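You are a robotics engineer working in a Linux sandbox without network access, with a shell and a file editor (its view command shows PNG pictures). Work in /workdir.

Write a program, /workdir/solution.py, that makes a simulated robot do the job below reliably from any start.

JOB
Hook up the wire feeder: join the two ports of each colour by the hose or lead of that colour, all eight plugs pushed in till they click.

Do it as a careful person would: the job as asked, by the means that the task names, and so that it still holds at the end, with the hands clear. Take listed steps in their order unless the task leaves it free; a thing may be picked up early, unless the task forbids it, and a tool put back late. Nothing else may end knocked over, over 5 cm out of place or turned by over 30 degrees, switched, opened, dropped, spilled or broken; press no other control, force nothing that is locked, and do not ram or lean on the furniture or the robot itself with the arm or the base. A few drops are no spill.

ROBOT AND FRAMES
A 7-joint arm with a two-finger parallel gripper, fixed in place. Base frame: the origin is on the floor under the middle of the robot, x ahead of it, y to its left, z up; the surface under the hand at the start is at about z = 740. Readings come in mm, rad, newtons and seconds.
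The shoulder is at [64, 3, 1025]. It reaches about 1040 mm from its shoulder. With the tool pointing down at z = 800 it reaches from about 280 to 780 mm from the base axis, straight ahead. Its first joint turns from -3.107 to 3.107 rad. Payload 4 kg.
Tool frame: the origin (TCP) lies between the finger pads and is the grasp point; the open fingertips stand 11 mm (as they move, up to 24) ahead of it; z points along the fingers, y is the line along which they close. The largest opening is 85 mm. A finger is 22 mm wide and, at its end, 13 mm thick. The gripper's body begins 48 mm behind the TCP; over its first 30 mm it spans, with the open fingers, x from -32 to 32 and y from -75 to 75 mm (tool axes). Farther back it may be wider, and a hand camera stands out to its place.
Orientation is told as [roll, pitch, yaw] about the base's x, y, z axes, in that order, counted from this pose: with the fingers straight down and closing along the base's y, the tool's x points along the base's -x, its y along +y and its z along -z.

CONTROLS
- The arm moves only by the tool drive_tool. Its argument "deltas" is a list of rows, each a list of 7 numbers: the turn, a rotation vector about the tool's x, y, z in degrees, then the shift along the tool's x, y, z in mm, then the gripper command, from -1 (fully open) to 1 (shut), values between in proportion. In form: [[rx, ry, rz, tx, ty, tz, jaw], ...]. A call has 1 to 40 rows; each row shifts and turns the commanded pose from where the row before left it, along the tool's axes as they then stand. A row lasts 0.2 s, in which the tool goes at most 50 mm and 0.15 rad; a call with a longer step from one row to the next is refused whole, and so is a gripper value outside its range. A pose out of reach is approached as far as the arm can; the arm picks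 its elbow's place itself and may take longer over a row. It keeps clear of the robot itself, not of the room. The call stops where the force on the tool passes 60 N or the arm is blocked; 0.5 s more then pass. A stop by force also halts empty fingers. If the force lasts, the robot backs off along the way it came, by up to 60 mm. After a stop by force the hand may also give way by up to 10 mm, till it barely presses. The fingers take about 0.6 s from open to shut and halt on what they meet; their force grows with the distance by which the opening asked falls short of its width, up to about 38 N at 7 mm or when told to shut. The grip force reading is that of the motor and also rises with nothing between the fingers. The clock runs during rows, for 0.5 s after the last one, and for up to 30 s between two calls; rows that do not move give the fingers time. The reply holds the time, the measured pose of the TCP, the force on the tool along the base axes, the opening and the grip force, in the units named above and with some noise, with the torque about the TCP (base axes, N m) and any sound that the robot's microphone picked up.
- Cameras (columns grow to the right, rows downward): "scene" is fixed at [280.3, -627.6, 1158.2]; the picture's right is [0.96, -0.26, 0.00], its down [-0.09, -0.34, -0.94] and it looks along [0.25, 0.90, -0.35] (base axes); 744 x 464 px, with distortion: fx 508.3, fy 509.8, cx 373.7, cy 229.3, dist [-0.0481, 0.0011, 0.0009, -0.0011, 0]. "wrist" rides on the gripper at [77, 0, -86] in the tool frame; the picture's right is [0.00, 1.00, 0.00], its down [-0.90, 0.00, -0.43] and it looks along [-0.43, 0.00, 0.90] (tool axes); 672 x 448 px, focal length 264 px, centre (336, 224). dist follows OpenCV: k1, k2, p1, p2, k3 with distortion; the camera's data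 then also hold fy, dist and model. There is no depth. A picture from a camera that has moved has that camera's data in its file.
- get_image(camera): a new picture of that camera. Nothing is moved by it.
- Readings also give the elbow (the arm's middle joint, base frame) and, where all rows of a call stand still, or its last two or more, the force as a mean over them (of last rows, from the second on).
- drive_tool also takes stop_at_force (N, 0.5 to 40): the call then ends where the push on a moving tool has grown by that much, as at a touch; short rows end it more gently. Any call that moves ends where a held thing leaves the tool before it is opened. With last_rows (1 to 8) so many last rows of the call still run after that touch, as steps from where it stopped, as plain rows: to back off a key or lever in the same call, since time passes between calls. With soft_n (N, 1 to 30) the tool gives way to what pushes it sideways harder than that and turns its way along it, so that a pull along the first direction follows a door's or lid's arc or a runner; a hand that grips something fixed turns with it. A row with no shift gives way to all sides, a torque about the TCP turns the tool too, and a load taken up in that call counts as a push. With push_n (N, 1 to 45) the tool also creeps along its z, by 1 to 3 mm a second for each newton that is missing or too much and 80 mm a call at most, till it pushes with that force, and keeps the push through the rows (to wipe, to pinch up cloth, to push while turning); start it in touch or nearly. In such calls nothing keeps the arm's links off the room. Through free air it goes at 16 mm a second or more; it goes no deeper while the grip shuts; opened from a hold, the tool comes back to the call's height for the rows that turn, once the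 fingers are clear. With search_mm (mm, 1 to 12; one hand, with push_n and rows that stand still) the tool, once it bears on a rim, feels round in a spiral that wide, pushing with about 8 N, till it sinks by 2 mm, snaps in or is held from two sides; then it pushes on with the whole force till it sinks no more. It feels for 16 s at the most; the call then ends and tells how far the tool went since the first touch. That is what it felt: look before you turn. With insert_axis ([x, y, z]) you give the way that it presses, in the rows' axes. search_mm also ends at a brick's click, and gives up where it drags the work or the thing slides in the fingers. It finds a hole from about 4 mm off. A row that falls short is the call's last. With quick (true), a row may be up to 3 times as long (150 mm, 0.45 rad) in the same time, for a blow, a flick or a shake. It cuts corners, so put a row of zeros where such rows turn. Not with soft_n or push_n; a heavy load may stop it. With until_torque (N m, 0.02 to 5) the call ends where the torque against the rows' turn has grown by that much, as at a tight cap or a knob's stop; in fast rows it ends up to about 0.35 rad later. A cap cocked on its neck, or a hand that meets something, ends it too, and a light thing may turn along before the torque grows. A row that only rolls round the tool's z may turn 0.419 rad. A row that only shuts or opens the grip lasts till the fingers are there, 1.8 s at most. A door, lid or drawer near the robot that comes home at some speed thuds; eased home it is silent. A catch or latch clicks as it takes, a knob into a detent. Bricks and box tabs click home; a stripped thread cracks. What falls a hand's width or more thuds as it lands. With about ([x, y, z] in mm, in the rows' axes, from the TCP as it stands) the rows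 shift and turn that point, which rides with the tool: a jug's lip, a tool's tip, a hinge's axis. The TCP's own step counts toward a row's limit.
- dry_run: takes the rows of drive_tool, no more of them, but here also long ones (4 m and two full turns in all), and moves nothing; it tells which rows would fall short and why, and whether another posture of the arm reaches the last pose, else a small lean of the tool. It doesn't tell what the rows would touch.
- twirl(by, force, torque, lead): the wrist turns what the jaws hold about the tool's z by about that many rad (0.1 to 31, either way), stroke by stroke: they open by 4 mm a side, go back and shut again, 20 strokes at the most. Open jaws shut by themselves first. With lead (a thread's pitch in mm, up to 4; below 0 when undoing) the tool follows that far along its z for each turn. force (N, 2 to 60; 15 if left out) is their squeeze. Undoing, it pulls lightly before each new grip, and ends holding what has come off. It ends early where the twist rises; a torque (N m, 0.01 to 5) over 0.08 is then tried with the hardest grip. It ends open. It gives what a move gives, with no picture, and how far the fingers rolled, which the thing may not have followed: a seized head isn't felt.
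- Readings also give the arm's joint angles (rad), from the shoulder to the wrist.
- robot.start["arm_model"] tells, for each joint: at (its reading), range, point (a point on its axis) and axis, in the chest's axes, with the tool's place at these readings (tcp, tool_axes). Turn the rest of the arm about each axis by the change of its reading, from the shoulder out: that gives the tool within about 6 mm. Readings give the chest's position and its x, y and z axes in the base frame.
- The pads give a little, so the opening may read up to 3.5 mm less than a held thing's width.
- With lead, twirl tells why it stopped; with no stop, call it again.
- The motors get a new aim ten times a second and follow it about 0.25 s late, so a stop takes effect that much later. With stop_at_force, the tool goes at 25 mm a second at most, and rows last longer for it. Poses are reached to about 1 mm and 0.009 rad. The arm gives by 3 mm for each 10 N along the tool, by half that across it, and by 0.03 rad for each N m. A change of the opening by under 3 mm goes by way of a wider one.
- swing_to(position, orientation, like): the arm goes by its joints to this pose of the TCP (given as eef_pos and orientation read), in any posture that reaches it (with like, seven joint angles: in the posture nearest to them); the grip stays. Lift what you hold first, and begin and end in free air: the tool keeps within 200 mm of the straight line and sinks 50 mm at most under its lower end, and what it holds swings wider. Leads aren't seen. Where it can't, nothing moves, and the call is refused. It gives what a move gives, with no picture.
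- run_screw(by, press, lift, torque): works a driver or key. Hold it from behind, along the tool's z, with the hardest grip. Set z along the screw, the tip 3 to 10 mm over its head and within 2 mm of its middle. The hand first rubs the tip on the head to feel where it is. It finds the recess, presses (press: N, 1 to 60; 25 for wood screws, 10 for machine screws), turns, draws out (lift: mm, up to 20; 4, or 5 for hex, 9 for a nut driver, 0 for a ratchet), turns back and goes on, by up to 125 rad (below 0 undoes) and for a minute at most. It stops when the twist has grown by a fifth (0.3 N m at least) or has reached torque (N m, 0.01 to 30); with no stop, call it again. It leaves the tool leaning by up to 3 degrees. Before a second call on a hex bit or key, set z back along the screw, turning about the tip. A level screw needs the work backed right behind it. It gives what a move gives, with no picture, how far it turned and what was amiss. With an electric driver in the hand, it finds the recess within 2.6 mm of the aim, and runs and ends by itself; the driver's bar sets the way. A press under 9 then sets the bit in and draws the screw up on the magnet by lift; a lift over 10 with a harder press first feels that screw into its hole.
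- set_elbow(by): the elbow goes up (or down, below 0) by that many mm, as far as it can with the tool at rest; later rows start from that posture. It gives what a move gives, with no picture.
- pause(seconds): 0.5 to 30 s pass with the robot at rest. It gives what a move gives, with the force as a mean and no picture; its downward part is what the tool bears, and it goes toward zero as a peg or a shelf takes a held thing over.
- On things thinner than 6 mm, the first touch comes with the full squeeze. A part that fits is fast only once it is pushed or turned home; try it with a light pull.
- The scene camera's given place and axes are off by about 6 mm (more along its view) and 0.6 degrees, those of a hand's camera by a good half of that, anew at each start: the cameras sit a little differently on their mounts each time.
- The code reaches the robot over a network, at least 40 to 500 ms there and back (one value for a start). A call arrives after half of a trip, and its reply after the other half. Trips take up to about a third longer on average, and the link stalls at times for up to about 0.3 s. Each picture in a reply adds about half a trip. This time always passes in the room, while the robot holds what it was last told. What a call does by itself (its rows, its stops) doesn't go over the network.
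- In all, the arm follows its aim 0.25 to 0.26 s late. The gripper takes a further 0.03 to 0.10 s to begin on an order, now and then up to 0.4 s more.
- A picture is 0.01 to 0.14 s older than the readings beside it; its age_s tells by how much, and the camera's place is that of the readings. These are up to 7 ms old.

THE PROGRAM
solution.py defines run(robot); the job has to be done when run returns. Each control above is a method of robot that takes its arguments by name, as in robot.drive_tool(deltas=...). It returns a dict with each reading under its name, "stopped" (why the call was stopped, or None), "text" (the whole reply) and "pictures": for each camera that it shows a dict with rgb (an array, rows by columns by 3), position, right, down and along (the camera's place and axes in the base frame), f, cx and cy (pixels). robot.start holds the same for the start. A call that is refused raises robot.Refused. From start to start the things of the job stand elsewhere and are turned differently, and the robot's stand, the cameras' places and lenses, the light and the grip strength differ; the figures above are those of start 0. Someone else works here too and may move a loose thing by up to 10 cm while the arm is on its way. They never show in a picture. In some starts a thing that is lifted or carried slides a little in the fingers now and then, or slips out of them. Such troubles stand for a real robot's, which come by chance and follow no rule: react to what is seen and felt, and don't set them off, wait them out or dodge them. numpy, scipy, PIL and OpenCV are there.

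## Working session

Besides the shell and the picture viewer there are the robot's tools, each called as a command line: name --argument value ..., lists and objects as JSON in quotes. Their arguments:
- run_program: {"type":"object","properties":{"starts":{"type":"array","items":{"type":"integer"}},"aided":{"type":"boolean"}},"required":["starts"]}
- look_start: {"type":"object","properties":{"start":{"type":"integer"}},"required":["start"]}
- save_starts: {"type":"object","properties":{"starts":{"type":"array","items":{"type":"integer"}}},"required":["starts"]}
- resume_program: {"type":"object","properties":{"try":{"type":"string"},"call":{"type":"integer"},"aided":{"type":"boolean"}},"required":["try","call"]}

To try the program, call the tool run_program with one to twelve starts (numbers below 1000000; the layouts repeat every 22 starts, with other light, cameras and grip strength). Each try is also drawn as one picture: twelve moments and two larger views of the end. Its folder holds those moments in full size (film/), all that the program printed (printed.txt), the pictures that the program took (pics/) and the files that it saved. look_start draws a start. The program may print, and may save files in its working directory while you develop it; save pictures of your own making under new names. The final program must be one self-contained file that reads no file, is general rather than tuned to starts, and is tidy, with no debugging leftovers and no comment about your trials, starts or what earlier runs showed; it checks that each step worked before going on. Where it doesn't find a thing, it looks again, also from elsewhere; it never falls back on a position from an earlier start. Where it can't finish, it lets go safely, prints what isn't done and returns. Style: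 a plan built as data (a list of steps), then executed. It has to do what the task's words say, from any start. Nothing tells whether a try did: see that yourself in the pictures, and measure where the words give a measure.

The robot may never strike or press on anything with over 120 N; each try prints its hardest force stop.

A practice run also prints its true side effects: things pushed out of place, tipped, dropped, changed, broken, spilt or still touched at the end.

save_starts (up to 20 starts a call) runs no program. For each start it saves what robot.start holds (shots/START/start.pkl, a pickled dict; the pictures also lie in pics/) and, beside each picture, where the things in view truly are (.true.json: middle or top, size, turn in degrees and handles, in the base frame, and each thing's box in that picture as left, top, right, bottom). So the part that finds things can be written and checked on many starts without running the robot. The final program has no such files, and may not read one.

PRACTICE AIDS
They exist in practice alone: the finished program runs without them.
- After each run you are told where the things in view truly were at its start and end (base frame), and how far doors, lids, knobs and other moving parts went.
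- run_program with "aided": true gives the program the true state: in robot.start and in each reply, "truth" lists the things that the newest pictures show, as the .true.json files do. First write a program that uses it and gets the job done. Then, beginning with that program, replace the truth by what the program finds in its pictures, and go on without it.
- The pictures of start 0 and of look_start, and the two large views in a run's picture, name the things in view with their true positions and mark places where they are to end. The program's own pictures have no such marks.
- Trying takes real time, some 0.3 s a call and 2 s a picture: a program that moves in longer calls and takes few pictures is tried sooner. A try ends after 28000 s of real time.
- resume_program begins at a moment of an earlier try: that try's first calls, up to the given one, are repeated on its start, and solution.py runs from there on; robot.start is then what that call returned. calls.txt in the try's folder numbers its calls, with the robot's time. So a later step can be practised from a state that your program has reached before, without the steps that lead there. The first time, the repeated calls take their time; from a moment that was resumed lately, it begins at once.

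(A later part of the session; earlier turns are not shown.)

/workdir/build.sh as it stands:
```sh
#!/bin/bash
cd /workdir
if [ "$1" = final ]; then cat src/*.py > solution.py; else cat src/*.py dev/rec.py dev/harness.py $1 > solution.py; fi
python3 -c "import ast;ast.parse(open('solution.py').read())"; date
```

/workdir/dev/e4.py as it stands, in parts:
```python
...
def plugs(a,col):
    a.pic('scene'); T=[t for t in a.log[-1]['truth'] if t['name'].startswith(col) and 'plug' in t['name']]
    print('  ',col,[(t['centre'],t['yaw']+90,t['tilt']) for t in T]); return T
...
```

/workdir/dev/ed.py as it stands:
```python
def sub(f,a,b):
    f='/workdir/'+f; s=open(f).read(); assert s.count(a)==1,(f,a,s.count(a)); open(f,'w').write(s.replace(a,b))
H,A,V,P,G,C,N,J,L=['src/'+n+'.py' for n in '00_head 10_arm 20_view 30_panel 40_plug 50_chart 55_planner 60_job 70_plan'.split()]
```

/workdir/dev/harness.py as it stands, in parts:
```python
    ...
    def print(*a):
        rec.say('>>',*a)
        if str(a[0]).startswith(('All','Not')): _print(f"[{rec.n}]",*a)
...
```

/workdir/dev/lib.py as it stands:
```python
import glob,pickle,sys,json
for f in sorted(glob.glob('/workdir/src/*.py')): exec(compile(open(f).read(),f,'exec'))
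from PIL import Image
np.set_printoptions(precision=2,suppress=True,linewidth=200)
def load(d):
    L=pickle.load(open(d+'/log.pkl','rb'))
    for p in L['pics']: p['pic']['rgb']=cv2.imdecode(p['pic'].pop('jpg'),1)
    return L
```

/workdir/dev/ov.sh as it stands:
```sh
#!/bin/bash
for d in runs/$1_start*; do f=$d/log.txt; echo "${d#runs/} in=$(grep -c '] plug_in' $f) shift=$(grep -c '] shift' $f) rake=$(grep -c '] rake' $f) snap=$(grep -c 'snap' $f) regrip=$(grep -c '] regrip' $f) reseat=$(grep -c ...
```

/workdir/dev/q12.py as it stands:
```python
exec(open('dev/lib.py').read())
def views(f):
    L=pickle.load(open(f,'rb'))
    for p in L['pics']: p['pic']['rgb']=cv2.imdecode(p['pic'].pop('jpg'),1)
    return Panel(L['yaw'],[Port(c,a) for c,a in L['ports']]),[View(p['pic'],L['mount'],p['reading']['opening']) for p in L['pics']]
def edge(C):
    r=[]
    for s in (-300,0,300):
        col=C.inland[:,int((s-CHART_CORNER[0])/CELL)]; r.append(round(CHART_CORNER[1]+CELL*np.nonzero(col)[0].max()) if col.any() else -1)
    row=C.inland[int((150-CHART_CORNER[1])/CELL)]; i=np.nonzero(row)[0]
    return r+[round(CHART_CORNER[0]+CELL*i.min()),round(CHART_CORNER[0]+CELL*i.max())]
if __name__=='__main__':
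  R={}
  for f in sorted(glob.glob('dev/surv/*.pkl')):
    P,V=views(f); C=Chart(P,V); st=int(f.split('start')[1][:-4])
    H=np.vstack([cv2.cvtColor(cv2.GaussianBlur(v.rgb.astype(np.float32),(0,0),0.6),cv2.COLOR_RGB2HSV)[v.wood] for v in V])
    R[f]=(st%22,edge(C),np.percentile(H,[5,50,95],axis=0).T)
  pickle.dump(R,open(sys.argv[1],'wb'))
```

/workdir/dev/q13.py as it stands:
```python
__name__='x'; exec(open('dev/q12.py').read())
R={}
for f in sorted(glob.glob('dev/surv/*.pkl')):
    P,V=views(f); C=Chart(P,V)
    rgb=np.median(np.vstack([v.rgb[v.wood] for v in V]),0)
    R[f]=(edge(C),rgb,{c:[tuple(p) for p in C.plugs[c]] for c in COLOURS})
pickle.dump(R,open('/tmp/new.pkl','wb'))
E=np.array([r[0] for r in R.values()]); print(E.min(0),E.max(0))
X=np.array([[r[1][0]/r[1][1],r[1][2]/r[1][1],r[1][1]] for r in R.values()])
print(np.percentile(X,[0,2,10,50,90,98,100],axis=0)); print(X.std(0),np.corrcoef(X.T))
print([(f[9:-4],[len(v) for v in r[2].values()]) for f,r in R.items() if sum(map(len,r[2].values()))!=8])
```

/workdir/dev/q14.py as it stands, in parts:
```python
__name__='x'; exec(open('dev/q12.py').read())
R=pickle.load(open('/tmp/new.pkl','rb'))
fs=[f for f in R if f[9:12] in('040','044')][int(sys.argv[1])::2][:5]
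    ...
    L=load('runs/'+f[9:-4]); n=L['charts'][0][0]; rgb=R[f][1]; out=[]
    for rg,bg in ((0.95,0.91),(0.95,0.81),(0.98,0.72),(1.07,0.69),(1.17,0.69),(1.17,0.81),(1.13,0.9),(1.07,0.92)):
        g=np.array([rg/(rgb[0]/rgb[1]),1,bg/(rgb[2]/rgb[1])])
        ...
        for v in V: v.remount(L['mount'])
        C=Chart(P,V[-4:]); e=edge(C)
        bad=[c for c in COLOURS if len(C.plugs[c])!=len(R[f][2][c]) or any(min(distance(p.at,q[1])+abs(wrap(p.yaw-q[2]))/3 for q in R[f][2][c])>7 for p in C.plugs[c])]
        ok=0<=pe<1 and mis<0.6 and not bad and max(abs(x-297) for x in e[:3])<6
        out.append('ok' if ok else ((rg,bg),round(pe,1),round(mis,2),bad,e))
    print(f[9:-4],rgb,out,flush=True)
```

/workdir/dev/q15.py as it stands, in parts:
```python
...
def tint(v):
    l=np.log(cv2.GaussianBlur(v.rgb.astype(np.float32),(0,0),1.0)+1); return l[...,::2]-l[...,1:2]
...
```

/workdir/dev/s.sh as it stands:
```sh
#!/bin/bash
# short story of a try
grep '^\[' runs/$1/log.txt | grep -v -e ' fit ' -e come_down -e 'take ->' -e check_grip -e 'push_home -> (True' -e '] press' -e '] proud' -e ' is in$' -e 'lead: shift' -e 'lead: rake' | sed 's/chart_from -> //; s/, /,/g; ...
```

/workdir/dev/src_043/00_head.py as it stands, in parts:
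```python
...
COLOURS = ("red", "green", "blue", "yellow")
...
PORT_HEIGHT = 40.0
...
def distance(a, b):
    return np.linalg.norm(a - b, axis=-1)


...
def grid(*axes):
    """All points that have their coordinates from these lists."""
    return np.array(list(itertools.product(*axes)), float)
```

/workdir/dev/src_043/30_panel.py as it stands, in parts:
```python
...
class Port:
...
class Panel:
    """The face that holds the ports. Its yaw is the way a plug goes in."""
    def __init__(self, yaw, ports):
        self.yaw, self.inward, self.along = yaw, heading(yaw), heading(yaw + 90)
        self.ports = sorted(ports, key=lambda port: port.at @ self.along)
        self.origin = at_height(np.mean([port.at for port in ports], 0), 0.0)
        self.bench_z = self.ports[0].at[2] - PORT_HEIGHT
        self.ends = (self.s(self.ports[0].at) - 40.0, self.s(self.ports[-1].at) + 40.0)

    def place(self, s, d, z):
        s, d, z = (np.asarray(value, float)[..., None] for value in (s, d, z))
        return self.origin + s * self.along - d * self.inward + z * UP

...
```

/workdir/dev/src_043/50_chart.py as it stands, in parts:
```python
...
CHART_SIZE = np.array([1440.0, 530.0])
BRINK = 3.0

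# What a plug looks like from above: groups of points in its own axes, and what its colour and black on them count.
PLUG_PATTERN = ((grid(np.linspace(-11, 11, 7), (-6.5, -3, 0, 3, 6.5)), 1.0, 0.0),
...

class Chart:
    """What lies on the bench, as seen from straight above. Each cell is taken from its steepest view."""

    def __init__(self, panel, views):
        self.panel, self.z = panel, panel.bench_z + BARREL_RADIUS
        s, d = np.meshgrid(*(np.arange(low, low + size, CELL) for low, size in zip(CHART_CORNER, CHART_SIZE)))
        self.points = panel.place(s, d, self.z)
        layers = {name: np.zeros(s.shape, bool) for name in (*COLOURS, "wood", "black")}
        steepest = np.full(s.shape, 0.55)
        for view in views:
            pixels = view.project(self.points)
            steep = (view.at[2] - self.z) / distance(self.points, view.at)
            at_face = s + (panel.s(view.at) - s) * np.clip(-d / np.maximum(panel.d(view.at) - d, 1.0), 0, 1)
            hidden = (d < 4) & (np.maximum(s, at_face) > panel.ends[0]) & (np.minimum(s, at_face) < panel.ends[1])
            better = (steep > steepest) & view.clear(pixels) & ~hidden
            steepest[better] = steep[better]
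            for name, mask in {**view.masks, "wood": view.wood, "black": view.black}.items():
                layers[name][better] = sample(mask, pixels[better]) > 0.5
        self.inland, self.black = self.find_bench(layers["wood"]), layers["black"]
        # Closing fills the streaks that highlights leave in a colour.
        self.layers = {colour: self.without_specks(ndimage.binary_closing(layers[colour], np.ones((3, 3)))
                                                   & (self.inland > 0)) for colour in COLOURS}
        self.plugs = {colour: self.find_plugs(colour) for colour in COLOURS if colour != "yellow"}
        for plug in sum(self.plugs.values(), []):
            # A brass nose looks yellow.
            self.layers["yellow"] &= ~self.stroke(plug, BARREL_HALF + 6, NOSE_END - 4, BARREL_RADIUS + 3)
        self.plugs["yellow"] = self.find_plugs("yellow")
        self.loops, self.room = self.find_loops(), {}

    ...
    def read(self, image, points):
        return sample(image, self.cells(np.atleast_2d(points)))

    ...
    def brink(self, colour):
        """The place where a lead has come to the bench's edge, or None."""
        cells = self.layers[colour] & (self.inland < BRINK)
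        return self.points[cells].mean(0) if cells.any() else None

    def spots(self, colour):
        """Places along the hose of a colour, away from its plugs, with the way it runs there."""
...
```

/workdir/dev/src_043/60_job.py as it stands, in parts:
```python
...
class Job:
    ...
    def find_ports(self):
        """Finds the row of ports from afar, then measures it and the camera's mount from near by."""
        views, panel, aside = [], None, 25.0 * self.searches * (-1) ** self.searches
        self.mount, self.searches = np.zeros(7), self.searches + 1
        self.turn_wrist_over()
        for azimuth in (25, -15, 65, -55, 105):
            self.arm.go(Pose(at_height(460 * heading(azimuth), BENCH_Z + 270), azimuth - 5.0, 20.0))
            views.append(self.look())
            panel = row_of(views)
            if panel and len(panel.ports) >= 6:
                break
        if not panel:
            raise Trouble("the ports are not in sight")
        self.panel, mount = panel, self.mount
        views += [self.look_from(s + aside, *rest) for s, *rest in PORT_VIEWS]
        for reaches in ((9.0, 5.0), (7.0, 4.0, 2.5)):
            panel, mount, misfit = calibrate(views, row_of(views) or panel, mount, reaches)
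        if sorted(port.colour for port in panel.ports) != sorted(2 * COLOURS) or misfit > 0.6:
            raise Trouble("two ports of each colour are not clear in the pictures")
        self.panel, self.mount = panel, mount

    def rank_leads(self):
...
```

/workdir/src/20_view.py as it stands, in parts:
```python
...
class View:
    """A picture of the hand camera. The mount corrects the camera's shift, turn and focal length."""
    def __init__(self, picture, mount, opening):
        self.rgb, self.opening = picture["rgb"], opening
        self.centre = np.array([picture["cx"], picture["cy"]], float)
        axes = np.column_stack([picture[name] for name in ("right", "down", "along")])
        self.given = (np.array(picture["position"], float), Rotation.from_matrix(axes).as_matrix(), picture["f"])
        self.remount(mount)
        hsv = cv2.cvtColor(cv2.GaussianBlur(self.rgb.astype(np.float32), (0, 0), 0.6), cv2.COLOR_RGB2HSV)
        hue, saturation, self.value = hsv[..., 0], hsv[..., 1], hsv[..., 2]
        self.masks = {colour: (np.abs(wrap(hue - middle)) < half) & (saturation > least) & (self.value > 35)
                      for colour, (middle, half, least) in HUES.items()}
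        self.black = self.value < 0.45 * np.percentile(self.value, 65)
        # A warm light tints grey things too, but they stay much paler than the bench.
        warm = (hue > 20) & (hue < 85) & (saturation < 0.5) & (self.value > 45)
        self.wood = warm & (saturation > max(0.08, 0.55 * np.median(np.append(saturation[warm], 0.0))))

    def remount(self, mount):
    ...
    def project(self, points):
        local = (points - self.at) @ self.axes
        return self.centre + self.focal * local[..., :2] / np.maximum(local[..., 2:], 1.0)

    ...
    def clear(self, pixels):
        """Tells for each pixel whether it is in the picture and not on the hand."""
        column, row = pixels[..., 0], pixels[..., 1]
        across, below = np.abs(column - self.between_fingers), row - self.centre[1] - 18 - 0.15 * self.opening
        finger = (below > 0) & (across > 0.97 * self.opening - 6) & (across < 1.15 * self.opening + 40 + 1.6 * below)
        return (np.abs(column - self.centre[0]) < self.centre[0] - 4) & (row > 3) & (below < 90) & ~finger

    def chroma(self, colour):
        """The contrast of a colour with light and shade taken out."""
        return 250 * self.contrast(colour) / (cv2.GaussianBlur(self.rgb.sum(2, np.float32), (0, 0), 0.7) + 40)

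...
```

View /workdir/v/m.png

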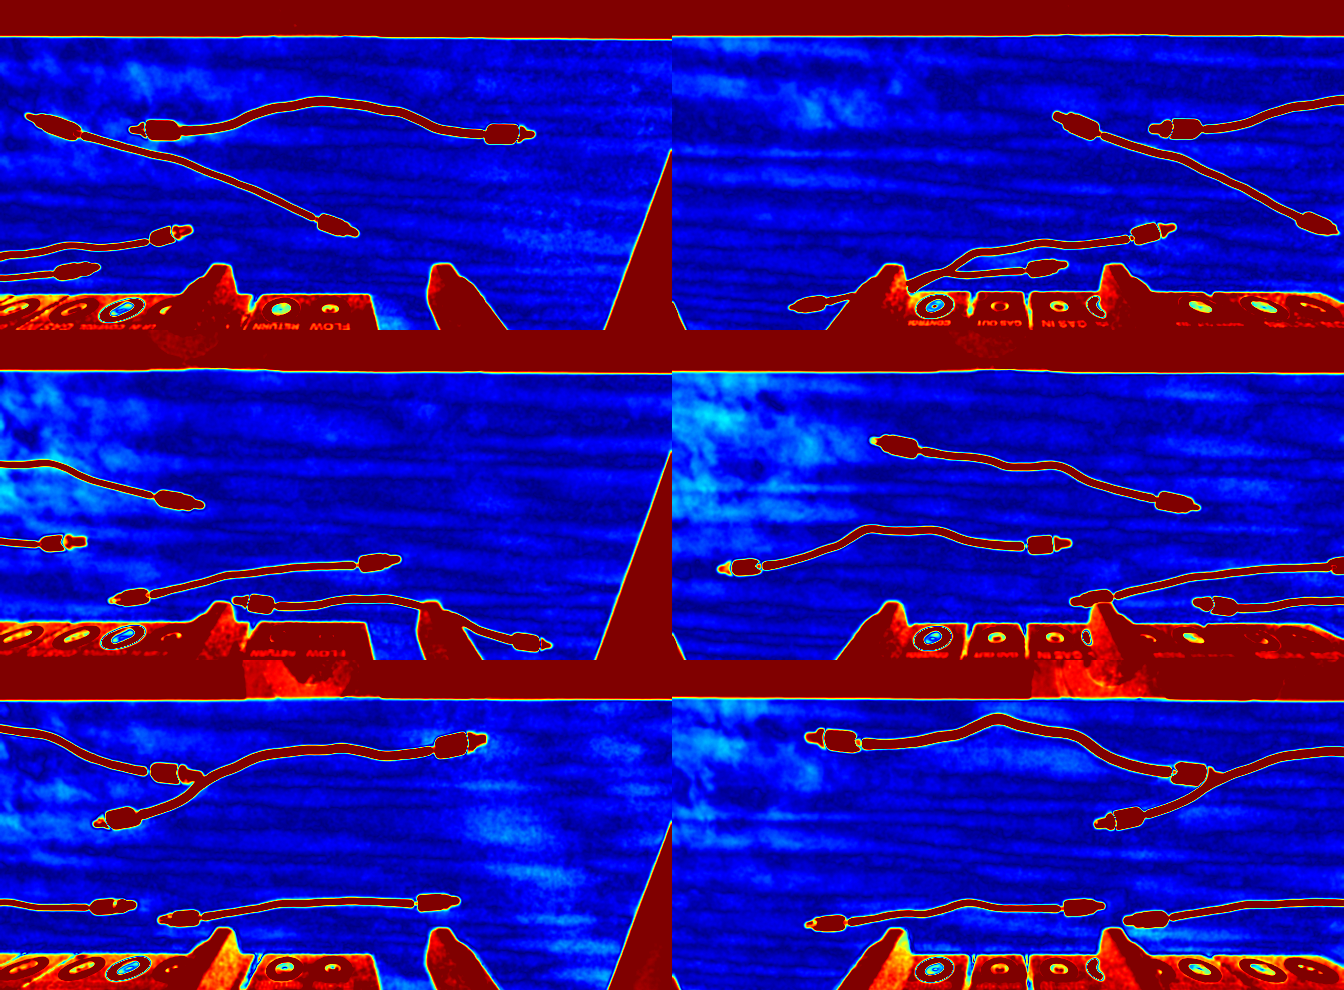

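```bash
cd /workdir && python3 - <<'E'
exec(open('dev/ed.py').read())
sub(V,"""        # A warm light tints grey things too, but they stay much paler than the bench.
        warm = (hue > 20) & (hue < 85) & (saturation < 0.5) & (self.value > 45)
        self.wood = warm & (saturation > max(0.08, 0.55 * np.median(np.append(saturation[warm], 0.0))))
""","""        self.tint = np.log((smooth[..., ::2] + 1) / (smooth[..., 1:2] + 1))
""")
sub(V,"""        hsv = cv2.cvtColor(cv2.GaussianBlur(self.rgb.astype(np.float32), (0, 0), 0.6), cv2.COLOR_RGB2HSV)
""","""        smooth = cv2.GaussianBlur(self.rgb.astype(np.float32), (0, 0), 0.6)
        hsv = cv2.cvtColor(smooth, cv2.COLOR_RGB2HSV)
""")
sub(V,"""    def chroma(self, colour):
""","""    def tints(self, points):
        \"\"\"The tints of those points that are in sight: how their red and their blue stand to their green.\"\"\"
        pixels = self.project(points)
        columns, rows = pixels[self.clear(pixels)].astype(int).T
        return self.tint[rows, columns]

    def chroma(self, colour):
""")
sub(P,"""        self.bench_z = self.ports[0].at[2] - PORT_HEIGHT
""","""        self.bench_z, self.bench_tint = self.ports[0].at[2] - PORT_HEIGHT, None
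""")
sub(C,"""            for name, mask in {**view.masks, "wood": view.wood, "black": view.black}.items():
""","""            wood = distance(view.tint, panel.bench_tint) < WOOD_TINTS
            for name, mask in {**view.masks, "wood": wood, "black": view.black}.items():
""")
sub(C,"""BRINK = 3.0
""","""BRINK = 3.0
WOOD_TINTS = 0.16
""")
sub(C,"""class Chart:
""","""def bench_tint(views, panel):
    \"\"\"The tint that the bench has in this light, taken from the part of it before the ports.\"\"\"
    places = panel.place(*grid(np.linspace(*panel.ends, 30), np.linspace(30, 200, 12)).T, panel.bench_z)
    return np.median(np.vstack([view.tints(places) for view in views]), 0)


class Chart:
""")
sub(J,"""        self.panel, self.mount = panel, mount
""","""        panel.bench_tint = bench_tint(views, panel)
        self.panel, self.mount = panel, mount
""")
E
sed -i 's/    return Panel(L\[.yaw.\],\[Port(c,a) for c,a in L\[.ports.\]\]),\(.*\)$/    P=Panel(L["yaw"],[Port(c,a) for c,a in L["ports"]]); V=\1; P.bench_tint=bench_tint(V,P); return P,V/' dev/q12.py
python3 - <<'E'
s=open('/workdir/dev/q13.py').read()
s=s.replace("rgb=np.median(np.vstack([v.rgb[v.wood] for v in V]),0)","rgb=np.exp([P.bench_tint[0],0,P.bench_tint[1]])").replace("/tmp/new.pkl","/tmp/new2.pkl")
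s+="""
O=pickle.load(open('/tmp/new.pkl','rb'))
print('changed',[f for f in R if any(len(R[f][2][c])!=len(O[f][2][c]) or any(min(distance(p[1],q[1]) for q in O[f][2][c])>0.5 for p in R[f][2][c]) for c in COLOURS)])
"""
open('/workdir/dev/q13.py','w').write(s)
s=open('/workdir/dev/q14.py').read()
s=s.replace("        C=Chart(P,V[-4:])","        P.bench_tint=bench_tint(V[:-4],P); dt=distance(P.bench_tint,bench_tint(V[-4:],P))\n        C=Chart(P,V[-4:])").replace("out.append('ok' if","out.append('ok%.2f'%dt if")
s=s.replace("(0.95,0.91),(0.95,0.81),(0.98,0.72),(1.07,0.69),(1.17,0.69),(1.17,0.81),(1.13,0.9),(1.07,0.92)","(0.95,0.91),(0.91,0.95),(0.98,0.72),(1.17,0.69),(1.21,0.66),(1.13,0.9)")
open('/workdir/dev/q14.py','w').write(s)
E
(python3 dev/q13.py > /tmp/a.txt 2>&1 & python3 dev/q14.py 1 > /tmp/b.txt 2>&1; wait); cat /tmp/a.txt /tmp/b.txt | sed 's/np.float64//g'
```

```text
numpy/lib/_function_base_impl.py:3065: RuntimeWarning: invalid value encountered in divide
  c /= stddev[:, None]
numpy/lib/_function_base_impl.py:3066: RuntimeWarning: invalid value encountered in divide
  c /= stddev[None, :]
[ 296  296  294 -616  604] [ 299  299  299 -614  615]
[[0.97 0.73 1.  ]
 [1.01 0.75 1.  ]
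 [1.03 0.77 1.  ]
 [1.07 0.81 1.  ]
 [1.12 0.85 1.  ]
 [1.14 0.87 1.  ]
 [1.14 0.88 1.  ]]
[0.03 0.03 0.  ] [[ 1.   -0.62   nan]
 [-0.62  1.     nan]
 [  nan   nan   nan]]
[('022_start12', [2, 2, 1, 2]), ('023_start56', [2, 2, 1, 2]), ('028_start166', [2, 2, 1, 2]), ('030_start210', [2, 2, 1, 2]), ('036_start276', [2, 2, 1, 2]), ('037_start342', [2, 2, 1, 2]), ('038_start364', [2, 2, 1, 2]), ('039_start386', [2, 2, 1, 2])]
changed []
040_start400 [116. 105.  84.] ['ok0.00', 'ok0.00', 'ok0.00', 'ok0.00', 'ok0.00', 'ok0.00']
040_start403 [126. 113.  88.] ['ok0.00', ((0.91, 0.95), (0.0), 0.19, ['yellow'], [298, 298, 296, -615, 612]), 'ok0.00', 'ok0.01', 'ok0.00', 'ok0.00']
040_start407 [138. 131. 108.] ['ok0.00', ((0.91, 0.95), (0.0), 0.15, ['yellow'], [298, 298, 296, -615, 612]), 'ok0.00', 'ok0.00', 'ok0.00', 'ok0.00']
040_start411 [122. 116.  95.] ['ok0.00', ((0.91, 0.95), (0.1), 0.2, ['yellow'], [298, 298, 298, -615, 612]), 'ok0.00', 'ok0.00', 'ok0.00', 'ok0.00']
040_start415 [128. 116.  92.] ['ok0.00', ((0.91, 0.95), (0.1), 0.16, ['yellow'], [296, 298, 298, -615, 612]), 'ok0.00', 'ok0.00', 'ok0.00', 'ok0.00']
```

```bash
cd /workdir && cat > dev/q16.py <<'E'
import glob,pickle,sys
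old=sys.argv[1]=='old'
for f in sorted(glob.glob('/workdir/%s/*.py'%('dev/src_043' if old else 'src'))): exec(compile(open(f).read(),f,'exec'))
R={}
for d in sorted(glob.glob('runs/040_*')+glob.glob('runs/039_*')[:5]):
    L=pickle.load(open(d+'/log.pkl','rb'))
    def view(p): return View({**p['pic'],'rgb':cv2.imdecode(p['pic']['jpg'],1)},L['mount'],p['reading']['opening'])
    P=Panel(L['yaw'],[Port(c,a) for c,a in L['ports']])
    if not old: P.bench_tint=bench_tint([view(p) for p in L['pics'][:L['charts'][0][0]-4]],P)
    hover=[int(l.split()[0][1:]) for l in open(d+'/log.txt') if '] shift' in l]
    for i,(n,tk,k) in enumerate(L['charts'][1:]):
        for p,t in zip(P.ports,tk): p.taken=t
        C=Chart(P,[view(p) for p in L['pics'][n-k:n]])
        R[d,i,k]=([len(C.plugs[c]) for c in COLOURS],[C.brink(c) is not None for c in COLOURS],int((C.inland>0).sum()/1000))
    for n in hover:
        p=next(p for p in L['pics'] if p['n']>n); C=Chart(P,[view(p)])
        R[d,n,1]=([len(C.spots(c)) for c in COLOURS],0,int((C.inland>0).sum()/1000))
pickle.dump(R,open('/tmp/r_%s.pkl'%sys.argv[1],'wb'))
E
(python3 dev/q16.py old & python3 dev/q16.py new; wait); python3 - <<'E'
import pickle,collections
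A,B=[pickle.load(open('/tmp/r_%s.pkl'%n,'rb')) for n in('old','new')]
print(len(A),collections.Counter(k[2] for k in A))
for k in A:
    if A[k][:2]!=B[k][:2] or abs(A[k][2]-B[k][2])>3: print(k,A[k],B[k])
E
```

```text
336 Counter({4: 236, 1: 60, 8: 40})
('runs/039_start384', 362, 1) ([0, 0, 10, 15], 0, 22) ([0, 0, 9, 15], 0, 22)
('runs/040_start407', 281, 1) ([0, 0, 12, 0], 0, 18) ([0, 0, 13, 0], 0, 17)
('runs/040_start410', 276, 1) ([10, 0, 17, 0], 0, 15) ([10, 0, 16, 0], 0, 15)
('runs/040_start413', 7, 4) ([0, 0, 2, 1], [False, False, False, True], 202) ([0, 0, 2, 1], [False, False, False, False], 202)
```

```bash
cd /workdir && ./build.sh && python3 - <<'E'
import random,glob
used={int(d.split('start')[1]) for d in glob.glob('runs/*_start*')}
random.seed(2346); out=[]
for rep in range(3):
    lays=list(range(22)); random.shuffle(lays)
    for l in lays:
        s=random.randrange(100,45000)*22+l
        assert s not in used; out.append(s)
print(out[:12],out[12:22],out[22:34],out[34:44],out[44:56],out[56:],sep='\n')
E
```

```text
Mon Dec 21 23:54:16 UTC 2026
[531864, 347662, 95772, 173778, 616195, 537643, 143471, 309506, 31055, 816688, 96075, 671636]
[102139, 673458, 666696, 944485, 318408, 172237, 292055, 29711, 843233, 946672]
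[115706, 336741, 943590, 257609, 219499, 162886, 41132, 143770, 336115, 45713, 390600, 269297]
[234030, 910806, 811958, 638310, 712053, 472727, 983073, 775386, 256359, 265085]
[547040, 775808, 59867, 378292, 126643, 316155, 551493, 530186, 155794, 546654, 462290, 174232]
[808582, 50799, 581947, 526456, 984682, 647951, 484461, 901195, 795625, 355027]
```

run_program --starts '[531864,347662,95772,173778,616195,537643,143471,309506,31055,816688,96075,671636]'

```text
start 531864: the program ran to its end; ended at 597 s after 287 calls; force stops 0; side effects: none; picture: runs/046_start531864/film.png
truly, at the start (base frame, mm): red water hose middle [586.0, 373.0, 744.0]; red hose plug middle [611.0, 534.0, 749.0], turned -7.0 degrees; red hose plug middle [570.0, 211.0, 749.0], turned 173.0 degrees; blue water hose middle [474.0, 468.0, 744.0]; blue hose plug middle [502.0, 659.0, 749.0], turned -4.0 degrees; blue hose plug middle [478.0, 275.0, 749.0], turned 176.0 degrees; green gas hose middle [527.0, 0.0, 744.0]; green hose plug middle [470.0, 153.0, 749.0], turned 22.0 degrees; green hose plug middle [592.0, -149.0, 749.0], turned -158.0 degrees; yellow control lead middle [601.0, -63.0, 744.0]; yellow plug middle [626.0, 128.0, 749.0], turned -3.0 degrees; yellow plug middle [607.0, -257.0, 749.0], turned 177.0 degrees
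truly, at the end (base frame, mm): red water hose middle [547.0, 325.0, 771.0]; red hose plug middle [638.0, 365.0, 780.0], turned -90.0 degrees; red hose plug middle [638.0, 286.0, 780.0], turned -89.0 degrees; blue water hose middle [541.0, 328.0, 765.0]; blue hose plug middle [638.0, 425.0, 780.0], turned -90.0 degrees; blue hose plug middle [637.0, 229.0, 780.0], turned -91.0 degrees; green gas hose middle [546.0, 78.0, 772.0]; green hose plug middle [637.0, 113.0, 780.0], turned -91.0 degrees; green hose plug middle [637.0, 40.0, 780.0], turned -90.0 degrees; yellow control lead middle [542.0, 69.0, 767.0]; yellow plug middle [637.0, 171.0, 780.0], turned -90.0 degrees; yellow plug middle [637.0, -40.0, 780.0], turned -90.0 degrees
[287] All eight plugs are in.

start 347662: the program ran to its end; ended at 806 s after 334 calls; force stops 0; side effects: none; picture: runs/046_start347662/film.png
truly, at the start (base frame, mm): red water hose middle [627.0, 449.0, 744.0]; red hose plug middle [666.0, 607.0, 749.0], turned -12.0 degrees; red hose plug middle [597.0, 290.0, 749.0], turned 168.0 degrees; blue water hose middle [511.0, 471.0, 744.0]; blue hose plug middle [521.0, 664.0, 749.0], turned 2.0 degrees; blue hose plug middle [533.0, 279.0, 749.0], turned -178.0 degrees; green gas hose middle [575.0, -6.0, 744.0]; green hose plug middle [571.0, 157.0, 749.0], turned 3.0 degrees; green hose plug middle [588.0, -168.0, 749.0], turned -177.0 degrees; yellow control lead middle [444.0, -7.0, 744.0]; yellow plug middle [502.0, 177.0, 749.0], turned -13.0 degrees; yellow plug middle [418.0, -198.0, 749.0], turned 167.0 degrees
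truly, at the end (base frame, mm): red water hose middle [547.0, 325.0, 770.0]; red hose plug middle [638.0, 365.0, 780.0], turned -90.0 degrees; red hose plug middle [638.0, 287.0, 780.0], turned -90.0 degrees; blue water hose middle [541.0, 326.0, 767.0]; blue hose plug middle [638.0, 425.0, 780.0], turned -90.0 degrees; blue hose plug middle [637.0, 229.0, 780.0], turned -91.0 degrees; green gas hose middle [547.0, 79.0, 768.0]; green hose plug middle [637.0, 113.0, 780.0], turned -90.0 degrees; green hose plug middle [637.0, 40.0, 780.0], turned -90.0 degrees; yellow control lead middle [542.0, 66.0, 771.0]; yellow plug middle [637.0, 170.0, 780.0], turned -89.0 degrees; yellow plug middle [637.0, -40.0, 780.0], turned -91.0 degrees
[334] All eight plugs are in.

start 95772: the program ran to its end; ended at 677 s after 314 calls; force stops 0; side effects: none; picture: runs/046_start95772/film.png
truly, at the start (base frame, mm): red water hose middle [362.0, 264.0, 744.0]; red hose plug middle [299.0, 414.0, 749.0], turned 24.0 degrees; red hose plug middle [433.0, 118.0, 749.0], turned -156.0 degrees; blue water hose middle [212.0, 324.0, 744.0]; blue hose plug middle [89.0, 473.0, 749.0], turned 45.0 degrees; blue hose plug middle [359.0, 198.0, 749.0], turned -136.0 degrees; green gas hose middle [709.0, 124.0, 744.0]; green hose plug middle [578.0, 221.0, 749.0], turned 55.0 degrees; green hose plug middle [844.0, 35.0, 749.0], turned -125.0 degrees; yellow control lead middle [614.0, 172.0, 746.0]; yellow plug middle [451.0, 278.0, 749.0], turned 62.0 degrees; yellow plug middle [792.0, 99.0, 749.0], turned -118.0 degrees
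truly, at the end (base frame, mm): red water hose middle [369.0, 333.0, 772.0]; red hose plug middle [405.0, 426.0, 780.0], turned -45.0 degrees; red hose plug middle [460.0, 371.0, 780.0], turned -44.0 degrees; blue water hose middle [363.0, 331.0, 768.0]; blue hose plug middle [362.0, 469.0, 780.0], turned -45.0 degrees; blue hose plug middle [501.0, 330.0, 780.0], turned -46.0 degrees; green gas hose middle [543.0, 159.0, 769.0]; green hose plug middle [583.0, 248.0, 780.0], turned -45.0 degrees; green hose plug middle [635.0, 196.0, 780.0], turned -45.0 degrees; yellow control lead middle [552.0, 147.0, 769.0]; yellow plug middle [542.0, 289.0, 780.0], turned -44.0 degrees; yellow plug middle [691.0, 140.0, 780.0], turned -46.0 degrees
[314] All eight plugs are in.

start 173778: the program ran to its end; ended at 553 s after 273 calls; force stops 0; side effects: none; picture: runs/046_start173778/film.png
truly, at the start (base frame, mm): red water hose middle [627.0, 300.0, 744.0]; red hose plug middle [643.0, 461.0, 749.0], turned -1.0 degrees; red hose plug middle [585.0, 143.0, 749.0], turned 160.0 degrees; blue water hose middle [542.0, 497.0, 744.0]; blue hose plug middle [587.0, 685.0, 749.0], turned -8.0 degrees; blue hose plug middle [533.0, 304.0, 749.0], turned 177.0 degrees; green gas hose middle [515.0, 43.0, 744.0]; green hose plug middle [483.0, 203.0, 749.0], turned 13.0 degrees; green hose plug middle [556.0, -114.0, 749.0], turned -167.0 degrees; yellow control lead middle [442.0, 25.0, 744.0]; yellow plug middle [413.0, 216.0, 749.0], turned 13.0 degrees; yellow plug middle [503.0, -158.0, 749.0], turned -167.0 degrees
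truly, at the end (base frame, mm): red water hose middle [548.0, 321.0, 769.0]; red hose plug middle [638.0, 365.0, 780.0], turned -91.0 degrees; red hose plug middle [638.0, 287.0, 780.0], turned -90.0 degrees; blue water hose middle [540.0, 327.0, 767.0]; blue hose plug middle [638.0, 425.0, 780.0], turned -90.0 degrees; blue hose plug middle [637.0, 229.0, 780.0], turned -91.0 degrees; green gas hose middle [547.0, 79.0, 768.0]; green hose plug middle [637.0, 113.0, 780.0], turned -91.0 degrees; green hose plug middle [638.0, 40.0, 780.0], turned -90.0 degrees; yellow control lead middle [543.0, 66.0, 770.0]; yellow plug middle [638.0, 171.0, 780.0], turned -90.0 degrees; yellow plug middle [637.0, -40.0, 780.0], turned -90.0 degrees
[273] All eight plugs are in.

start 616195: the program ran to its end; ended at 719 s after 356 calls; force stops 0; side effects: none; picture: runs/046_start616195/film.png
truly, at the start (base frame, mm): red water hose middle [334.0, 397.0, 744.0]; red hose plug middle [219.0, 512.0, 749.0], turned 46.0 degrees; red hose plug middle [455.0, 289.0, 749.0], turned -134.0 degrees; blue water hose middle [395.0, 101.0, 744.0]; blue hose plug middle [289.0, 263.0, 749.0], turned 42.0 degrees; blue hose plug middle [512.0, -55.0, 749.0], turned -150.0 degrees; green gas hose middle [451.0, 125.0, 744.0]; green hose plug middle [357.0, 257.0, 749.0], turned 35.0 degrees; green hose plug middle [561.0, 6.0, 749.0], turned -138.0 degrees; yellow control lead middle [633.0, 74.0, 744.0]; yellow plug middle [504.0, 219.0, 749.0], turned 46.0 degrees; yellow plug middle [783.0, -47.0, 749.0], turned -134.0 degrees
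truly, at the end (base frame, mm): red water hose middle [369.0, 334.0, 772.0]; red hose plug middle [405.0, 426.0, 780.0], turned -45.0 degrees; red hose plug middle [460.0, 371.0, 780.0], turned -45.0 degrees; blue water hose middle [364.0, 330.0, 768.0]; blue hose plug middle [362.0, 468.0, 780.0], turned -45.0 degrees; blue hose plug middle [501.0, 330.0, 780.0], turned -45.0 degrees; green gas hose middle [541.0, 162.0, 768.0]; green hose plug middle [583.0, 248.0, 780.0], turned -46.0 degrees; green hose plug middle [635.0, 196.0, 780.0], turned -45.0 degrees; yellow control lead middle [549.0, 146.0, 771.0]; yellow plug middle [542.0, 288.0, 780.0], turned -43.0 degrees; yellow plug middle [691.0, 140.0, 780.0], turned -47.0 degrees
[356] All eight plugs are in.

start 537643: the program ran to its end; ended at 606 s after 293 calls; force stops 0; side effects: none; picture: runs/046_start537643/film.png
truly, at the start (base frame, mm): red water hose middle [572.0, 444.0, 744.0]; red hose plug middle [617.0, 600.0, 749.0], turned -14.0 degrees; red hose plug middle [536.0, 285.0, 749.0], turned 166.0 degrees; blue water hose middle [404.0, 374.0, 744.0]; blue hose plug middle [436.0, 565.0, 749.0], turned -5.0 degrees; blue hose plug middle [405.0, 181.0, 749.0], turned 175.0 degrees; green gas hose middle [537.0, -53.0, 744.0]; green hose plug middle [564.0, 107.0, 749.0], turned -8.0 degrees; green hose plug middle [519.0, -215.0, 749.0], turned 172.0 degrees; yellow control lead middle [430.0, -37.0, 744.0]; yellow plug middle [485.0, 148.0, 749.0], turned -12.0 degrees; yellow plug middle [406.0, -229.0, 749.0], turned 168.0 degrees
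truly, at the end (base frame, mm): red water hose middle [497.0, 324.0, 772.0]; red hose plug middle [588.0, 365.0, 780.0], turned -90.0 degrees; red hose plug middle [588.0, 287.0, 780.0], turned -90.0 degrees; blue water hose middle [491.0, 328.0, 766.0]; blue hose plug middle [588.0, 425.0, 780.0], turned -90.0 degrees; blue hose plug middle [587.0, 229.0, 780.0], turned -91.0 degrees; green gas hose middle [497.0, 80.0, 767.0]; green hose plug middle [588.0, 113.0, 780.0], turned -90.0 degrees; green hose plug middle [587.0, 40.0, 780.0], turned -90.0 degrees; yellow control lead middle [492.0, 66.0, 770.0]; yellow plug middle [587.0, 170.0, 780.0], turned -89.0 degrees; yellow plug middle [587.0, -40.0, 780.0], turned -92.0 degrees
[293] All eight plugs are in.

start 143471: the program ran to its end; ended at 756 s after 363 calls; force stops 0; side effects: none; picture: runs/046_start143471/film.png
truly, at the start (base frame, mm): red water hose middle [577.0, 449.0, 744.0]; red hose plug middle [574.0, 612.0, 749.0], turned 3.0 degrees; red hose plug middle [589.0, 287.0, 749.0], turned -177.0 degrees; blue water hose middle [474.0, 436.0, 744.0]; blue hose plug middle [435.0, 625.0, 749.0], turned 17.0 degrees; blue hose plug middle [544.0, 256.0, 749.0], turned -164.0 degrees; green gas hose middle [620.0, -65.0, 744.0]; green hose plug middle [608.0, 97.0, 749.0], turned 6.0 degrees; green hose plug middle [641.0, -226.0, 749.0], turned -174.0 degrees; yellow control lead middle [472.0, 80.0, 744.0]; yellow plug middle [436.0, 270.0, 749.0], turned 16.0 degrees; yellow plug middle [539.0, -101.0, 749.0], turned -164.0 degrees
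truly, at the end (base frame, mm): red water hose middle [547.0, 327.0, 770.0]; red hose plug middle [638.0, 365.0, 780.0], turned -90.0 degrees; red hose plug middle [638.0, 287.0, 780.0], turned -90.0 degrees; blue water hose middle [541.0, 325.0, 766.0]; blue hose plug middle [637.0, 424.0, 780.0], turned -89.0 degrees; blue hose plug middle [638.0, 229.0, 780.0], turned -90.0 degrees; green gas hose middle [546.0, 78.0, 771.0]; green hose plug middle [637.0, 113.0, 780.0], turned -90.0 degrees; green hose plug middle [637.0, 40.0, 780.0], turned -90.0 degrees; yellow control lead middle [543.0, 66.0, 766.0]; yellow plug middle [638.0, 171.0, 780.0], turned -90.0 degrees; yellow plug middle [637.0, -40.0, 780.0], turned -91.0 degrees
[363] All eight plugs are in.

start 309506: the program ran to its end; ended at 789 s after 383 calls; force stops 0; side effects: none; picture: runs/046_start309506/film.png
truly, at the start (base frame, mm): red water hose middle [348.0, 394.0, 744.0]; red hose plug middle [245.0, 519.0, 749.0], turned 41.0 degrees; red hose plug middle [460.0, 276.0, 749.0], turned -139.0 degrees; blue water hose middle [283.0, 297.0, 744.0]; blue hose plug middle [165.0, 450.0, 749.0], turned 43.0 degrees; blue hose plug middle [426.0, 167.0, 749.0], turned -137.0 degrees; green gas hose middle [652.0, 115.0, 744.0]; green hose plug middle [539.0, 232.0, 749.0], turned 45.0 degrees; green hose plug middle [770.0, 3.0, 749.0], turned -135.0 degrees; yellow control lead middle [518.0, 46.0, 744.0]; yellow plug middle [367.0, 167.0, 749.0], turned 56.0 degrees; yellow plug middle [686.0, -49.0, 749.0], turned -124.0 degrees
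truly, at the end (base frame, mm): red water hose middle [370.0, 333.0, 771.0]; red hose plug middle [405.0, 426.0, 780.0], turned -45.0 degrees; red hose plug middle [460.0, 370.0, 780.0], turned -44.0 degrees; blue water hose middle [363.0, 331.0, 767.0]; blue hose plug middle [362.0, 469.0, 780.0], turned -45.0 degrees; blue hose plug middle [501.0, 330.0, 780.0], turned -46.0 degrees; green gas hose middle [543.0, 160.0, 768.0]; green hose plug middle [583.0, 248.0, 780.0], turned -45.0 degrees; green hose plug middle [635.0, 196.0, 780.0], turned -45.0 degrees; yellow control lead middle [549.0, 147.0, 771.0]; yellow plug middle [542.0, 288.0, 780.0], turned -44.0 degrees; yellow plug middle [691.0, 140.0, 780.0], turned -46.0 degrees
[383] All eight plugs are in.

start 31055: the program ran to its end; ended at 692 s after 340 calls; force stops 0; side effects: none; picture: runs/046_start31055/film.png
truly, at the start (base frame, mm): red water hose middle [581.0, 456.0, 744.0]; red hose plug middle [568.0, 618.0, 749.0], turned 6.0 degrees; red hose plug middle [603.0, 294.0, 749.0], turned -174.0 degrees; blue water hose middle [488.0, 470.0, 744.0]; blue hose plug middle [503.0, 662.0, 749.0], turned 0.0 degrees; blue hose plug middle [506.0, 277.0, 749.0], turned -180.0 degrees; green gas hose middle [563.0, 3.0, 744.0]; green hose plug middle [570.0, 165.0, 749.0], turned -1.0 degrees; green hose plug middle [565.0, -159.0, 749.0], turned 179.0 degrees; yellow control lead middle [493.0, -68.0, 744.0]; yellow plug middle [452.0, 121.0, 749.0], turned 17.0 degrees; yellow plug middle [564.0, -247.0, 749.0], turned -163.0 degrees
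truly, at the end (base frame, mm): red water hose middle [547.0, 327.0, 771.0]; red hose plug middle [638.0, 365.0, 780.0], turned -90.0 degrees; red hose plug middle [637.0, 287.0, 779.0], turned -91.0 degrees; blue water hose middle [541.0, 326.0, 765.0]; blue hose plug middle [638.0, 425.0, 780.0], turned -90.0 degrees; blue hose plug middle [638.0, 229.0, 780.0], turned -90.0 degrees; green gas hose middle [547.0, 79.0, 768.0]; green hose plug middle [637.0, 113.0, 780.0], turned -90.0 degrees; green hose plug middle [638.0, 40.0, 780.0], turned -90.0 degrees; yellow control lead middle [542.0, 65.0, 771.0]; yellow plug middle [637.0, 170.0, 780.0], turned -89.0 degrees; yellow plug middle [637.0, -40.0, 780.0], turned -90.0 degrees
[340] All eight plugs are in.

start 816688: the program ran to its end; ended at 702 s after 321 calls; force stops 0; side effects: none; picture: runs/046_start816688/film.png
truly, at the start (base frame, mm): red water hose middle [553.0, 362.0, 744.0]; red hose plug middle [540.0, 524.0, 749.0], turned 6.0 degrees; red hose plug middle [576.0, 201.0, 749.0], turned -174.0 degrees; blue water hose middle [473.0, 448.0, 744.0]; blue hose plug middle [465.0, 641.0, 749.0], turned 7.0 degrees; blue hose plug middle [513.0, 259.0, 749.0], turned -173.0 degrees; green gas hose middle [498.0, 108.0, 744.0]; green hose plug middle [454.0, 265.0, 749.0], turned 17.0 degrees; green hose plug middle [550.0, -46.0, 749.0], turned -163.0 degrees; yellow control lead middle [498.0, -62.0, 744.0]; yellow plug middle [469.0, 129.0, 749.0], turned 14.0 degrees; yellow plug middle [559.0, -246.0, 749.0], turned -167.0 degrees
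truly, at the end (base frame, mm): red water hose middle [547.0, 324.0, 771.0]; red hose plug middle [638.0, 365.0, 780.0], turned -90.0 degrees; red hose plug middle [638.0, 287.0, 780.0], turned -90.0 degrees; blue water hose middle [541.0, 325.0, 765.0]; blue hose plug middle [637.0, 424.0, 780.0], turned -89.0 degrees; blue hose plug middle [638.0, 229.0, 780.0], turned -90.0 degrees; green gas hose middle [547.0, 79.0, 768.0]; green hose plug middle [638.0, 113.0, 780.0], turned -90.0 degrees; green hose plug middle [638.0, 40.0, 780.0], turned -90.0 degrees; yellow control lead middle [542.0, 65.0, 771.0]; yellow plug middle [637.0, 170.0, 780.0], turned -89.0 degrees; yellow plug middle [637.0, -40.0, 780.0], turned -90.0 degrees
[321] All eight plugs are in.

start 96075: the program ran to its end; ended at 620 s after 280 calls; force stops 0; side effects: none; picture: runs/046_start96075/film.png
truly, at the start (base frame, mm): red water hose middle [508.0, 311.0, 744.0]; red hose plug middle [546.0, 469.0, 749.0], turned -12.0 degrees; red hose plug middle [481.0, 151.0, 749.0], turned 168.0 degrees; blue water hose middle [389.0, 362.0, 744.0]; blue hose plug middle [398.0, 555.0, 749.0], turned 2.0 degrees; blue hose plug middle [413.0, 171.0, 749.0], turned -178.0 degrees; green gas hose middle [593.0, -37.0, 746.0]; green hose plug middle [551.0, 121.0, 749.0], turned 19.0 degrees; green hose plug middle [640.0, -193.0, 749.0], turned -167.0 degrees; yellow control lead middle [590.0, -94.0, 744.0]; yellow plug middle [625.0, 94.0, 749.0], turned -5.0 degrees; yellow plug middle [592.0, -286.0, 749.0], turned 176.0 degrees
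truly, at the end (base frame, mm): red water hose middle [547.0, 325.0, 771.0]; red hose plug middle [637.0, 365.0, 780.0], turned -90.0 degrees; red hose plug middle [637.0, 287.0, 780.0], turned -89.0 degrees; blue water hose middle [541.0, 327.0, 767.0]; blue hose plug middle [637.0, 425.0, 780.0], turned -90.0 degrees; blue hose plug middle [637.0, 229.0, 780.0], turned -91.0 degrees; green gas hose middle [546.0, 79.0, 773.0]; green hose plug middle [637.0, 113.0, 780.0], turned -90.0 degrees; green hose plug middle [637.0, 40.0, 780.0], turned -90.0 degrees; yellow control lead middle [543.0, 65.0, 767.0]; yellow plug middle [637.0, 171.0, 780.0], turned -90.0 degrees; yellow plug middle [637.0, -40.0, 780.0], turned -91.0 degrees
[280] All eight plugs are in.

start 671636: the program ran to its end; ended at 560 s after 250 calls; force stops 0; side effects: none; picture: runs/046_start671636/film.png
truly, at the start (base frame, mm): red water hose middle [436.0, 331.0, 744.0]; red hose plug middle [474.0, 489.0, 749.0], turned -12.0 degrees; red hose plug middle [407.0, 171.0, 749.0], turned 168.0 degrees; blue water hose middle [543.0, 443.0, 744.0]; blue hose plug middle [584.0, 632.0, 749.0], turned -7.0 degrees; blue hose plug middle [534.0, 250.0, 749.0], turned 173.0 degrees; green gas hose middle [464.0, 111.0, 744.0]; green hose plug middle [439.0, 271.0, 749.0], turned 11.0 degrees; green hose plug middle [499.0, -48.0, 749.0], turned -169.0 degrees; yellow control lead middle [521.0, 54.0, 744.0]; yellow plug middle [487.0, 244.0, 749.0], turned 15.0 degrees; yellow plug middle [587.0, -128.0, 749.0], turned -165.0 degrees
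truly, at the end (base frame, mm): red water hose middle [497.0, 375.0, 771.0]; red hose plug middle [588.0, 415.0, 780.0], turned -90.0 degrees; red hose plug middle [588.0, 337.0, 780.0], turned -90.0 degrees; blue water hose middle [491.0, 377.0, 765.0]; blue hose plug middle [588.0, 475.0, 780.0], turned -90.0 degrees; blue hose plug middle [588.0, 279.0, 780.0], turned -90.0 degrees; green gas hose middle [497.0, 128.0, 768.0]; green hose plug middle [587.0, 163.0, 780.0], turned -90.0 degrees; green hose plug middle [587.0, 90.0, 780.0], turned -90.0 degrees; yellow control lead middle [493.0, 116.0, 770.0]; yellow plug middle [588.0, 221.0, 780.0], turned -90.0 degrees; yellow plug middle [588.0, 10.0, 780.0], turned -90.0 degrees
[250] All eight plugs are in.
```

```bash
cd /workdir; dev/ov.sh 046; dev/s.sh 046_start309506 60
```

```text
046_start143471 in=9 shift=4 rake=0 snap=8 regrip=1 reseat=0 thud=0 proud=0.4 -0.0 -0.0 -0.1 0.3 -0.0 0.6 0.7 
      [107 239s] >> connect: the red plug does not lie as it was charted
046_start173778 in=8 shift=0 rake=0 snap=8 regrip=2 reseat=0 thud=0 proud=0.2 -0.0 0.2 -0.1 0.3 -0.2 0.3 0.0 
046_start309506 in=8 shift=6 rake=0 snap=8 regrip=1 reseat=0 thud=0 proud=-0.7 -0.5 0.1 -0.7 0.1 0.1 0.9 0.5 
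046_start31055 in=10 shift=1 rake=0 snap=8 regrip=2 reseat=0 thud=0 proud=0.1 0.0 -0.4 -0.5 0.1 0.7 0.3 0.1 
      [47 118s] >> connect: the hand or the lead has snagged
      [269 549s] >> connect: something is under the fingers beside the blue plug
046_start347662 in=8 shift=4 rake=0 snap=8 regrip=1 reseat=1 thud=0 proud=0.2 0.3 0.2 -0.2 0.9 0.9 1.1 0.4 
046_start531864 in=8 shift=2 rake=0 snap=8 regrip=2 reseat=0 thud=0 proud=0.1 -0.1 0.1 -0.1 0.5 0.4 0.4 0.4 
046_start537643 in=8 shift=1 rake=0 snap=8 regrip=2 reseat=0 thud=0 proud=-0.7 -0.1 -0.1 -0.5 -0.1 -0.3 0.1 -0.0 
046_start616195 in=9 shift=4 rake=0 snap=8 regrip=0 reseat=0 thud=0 proud=-0.6 -0.3 0.4 -0.6 0.1 -0.1 -0.4 -0.0 
      [262 537s] >> connect: the yellow plug does not lie as it was charted
046_start671636 in=8 shift=0 rake=0 snap=8 regrip=1 reseat=0 thud=0 proud=0.1 0.2 -0.2 -0.5 0.5 0.2 0.1 0.8 
046_start816688 in=9 shift=2 rake=0 snap=8 regrip=2 reseat=0 thud=0 proud=0.4 0.5 0.7 0.6 0.8 0.6 0.7 0.5 
      [230 502s] >> connect: the blue plug does not lie as it was charted
046_start95772 in=8 shift=2 rake=1 snap=8 regrip=1 reseat=0 thud=0 proud=-0.5 -0.5 -0.3 -0.1 0.2 0.0 -0.1 -0.1 
046_start96075 in=8 shift=1 rake=0 snap=8 regrip=1 reseat=0 thud=0 proud=0.0 0.1 0.2 0.0 0.1 -0.3 -0.1 -0.3 
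[27 58s] r[(28,82,-90),(341,62,84)] g[(-385,54,-84),(-72,56,90)] b[(-26,183,-90),(347,167,84)] y[(-363,152,-78),(2,223,102)]
[27 58s] plug_in ('green',(-72,56,748),'->',(-86,0,779))
[31 68s] measure -> ((-72,56,748),0,'tilt',5.0,'w',58.0,'roll',0.0,'perch',False)
[39 80s] hold -> (array([-0.3, 0. ,16.8]),np.float64(-5))
[56 117s] r[(27,81,-90),(343,62,84)] g[(-312,151,-84)] b[(-27,182,-90),(348,170,90)] y[(1,223,102),(-363,153,-78)]
[56 117s] plug_in ('green',(-312,151,748),'->',(-159,0,779))
[60 124s] measure -> ((-312,150,748),0,'tilt',12.0,'w',28.0,'roll',0.0,'perch',True)
[66 133s] hold -> (array([ 3.5, 0. ,23. ]),np.float64(-12))
[68 138s] regrip (-307,123,748)
[69 140s] hold -> (array([-0.7, 0. ,18.3]),np.float64(-11))
[89 183s] r[(27,81,-90),(342,62,84)] b[(-27,182,-90),(347,167,84)] y[(-366,156,-84),(2,223,102)]
[89 183s] plug_in ('red',(27,81,748),'->',(88,0,779))
[93 191s] measure -> ((27,81,748),0,'tilt',12.0,'w',28.0,'roll',0.0,'perch',False)
[99 201s] hold -> (array([ 0.5, 0. ,17.7]),np.float64(-11))
[117 236s] r[(309,160,90)] b[(347,174,90),(-26,183,-90)] y[(-366,156,-84),(2,223,102)]
[117 236s] shift ('red',(184,156,765),102,22.0,'->',(201,144,765),80)
[139 277s] r[(310,161,90)] b[(349,174,90),(-26,183,-90)] y[(-366,156,-84),(2,223,102)]
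[139 277s] shift ('red',(187,158,765),102,22.0,'->',(204,144,765),78)
[161 319s] r[(311,160,90)] b[(349,174,90),(-26,183,-90)] y[(-366,156,-84),(1,223,102)]
[161 319s] shift ('red',(188,157,765),102,22.0,'->',(215,125,765),90)
[181 358s] r[(310,159,90)] b[(348,173,90),(-27,182,-90)] y[(-365,157,-84),(1,223,102)]
[181 358s] shift ('red',(184,158,765),102,22.0,'->',(211,116,765),75)
[201 397s] r[(325,83,72)] b[(349,173,90),(-27,182,-90)] y[(-366,156,-84),(2,223,102)]
[201 397s] plug_in ('red',(325,83,748),'->',(166,0,779))
[205 406s] measure -> ((323,84,748),0,'tilt',12.0,'w',28.0,'roll',0.0,'perch',False)
[212 416s] hold -> (array([ 0.2, 0. ,17.8]),np.float64(-12))
[229 458s] b[(-26,183,-90),(348,174,90)] y[(-366,156,-84),(1,223,102)]
[229 458s] plug_in ('blue',(-26,183,748),'->',(30,0,779))
[233 466s] measure -> ((-26,183,748),0,'tilt',12.0,'w',28.0,'roll',0.0,'perch',False)
[240 476s] hold -> (array([ 1.9, 0. ,17.7]),np.float64(-12))
[257 514s] b[] y[(-366,156,-84),(1,223,102)]
[257 514s] shift ('blue',(70,266,765),165,22.0,'->',(188,165,765),90)
[279 567s] b[(305,162,96)] y[(-366,157,-84),(1,223,102)]
[279 567s] plug_in ('blue',(305,162,748),'->',(226,0,779))
[283 576s] measure -> ((304,162,748),0,'tilt',12.0,'w',28.0,'roll',0.0,'perch',False)
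[289 584s] hold -> (array([-0.7, 0. ,18.1]),np.float64(-12))
[307 626s] y[(-366,156,-84),(2,223,102)]
[307 626s] plug_in ('yellow',(2,223,748),'->',(-28,0,779))
[311 633s] measure -> ((2,223,748),0,'tilt',12.0,'w',28.0,'roll',0.0,'perch',False)
[316 642s] hold -> (array([ 0.6, 0. ,17.8]),np.float64(-11))
[333 681s] y[]
[333 681s] shift ('yellow',(-70,273,765),32,22.0,'->',(-182,185,765),90)
[354 728s] y[(-289,198,-102)]
[354 728s] plug_in ('yellow',(-289,198,748),'->',(-239,0,779))
[358 736s] measure -> ((-290,199,748),0,'tilt',12.0,'w',28.0,'roll',0.0,'perch',False)
[364 745s] hold -> (array([ 1.3, 0. ,17.5]),np.float64(-12))
[383 789s] >> All eight plugs are in.
```

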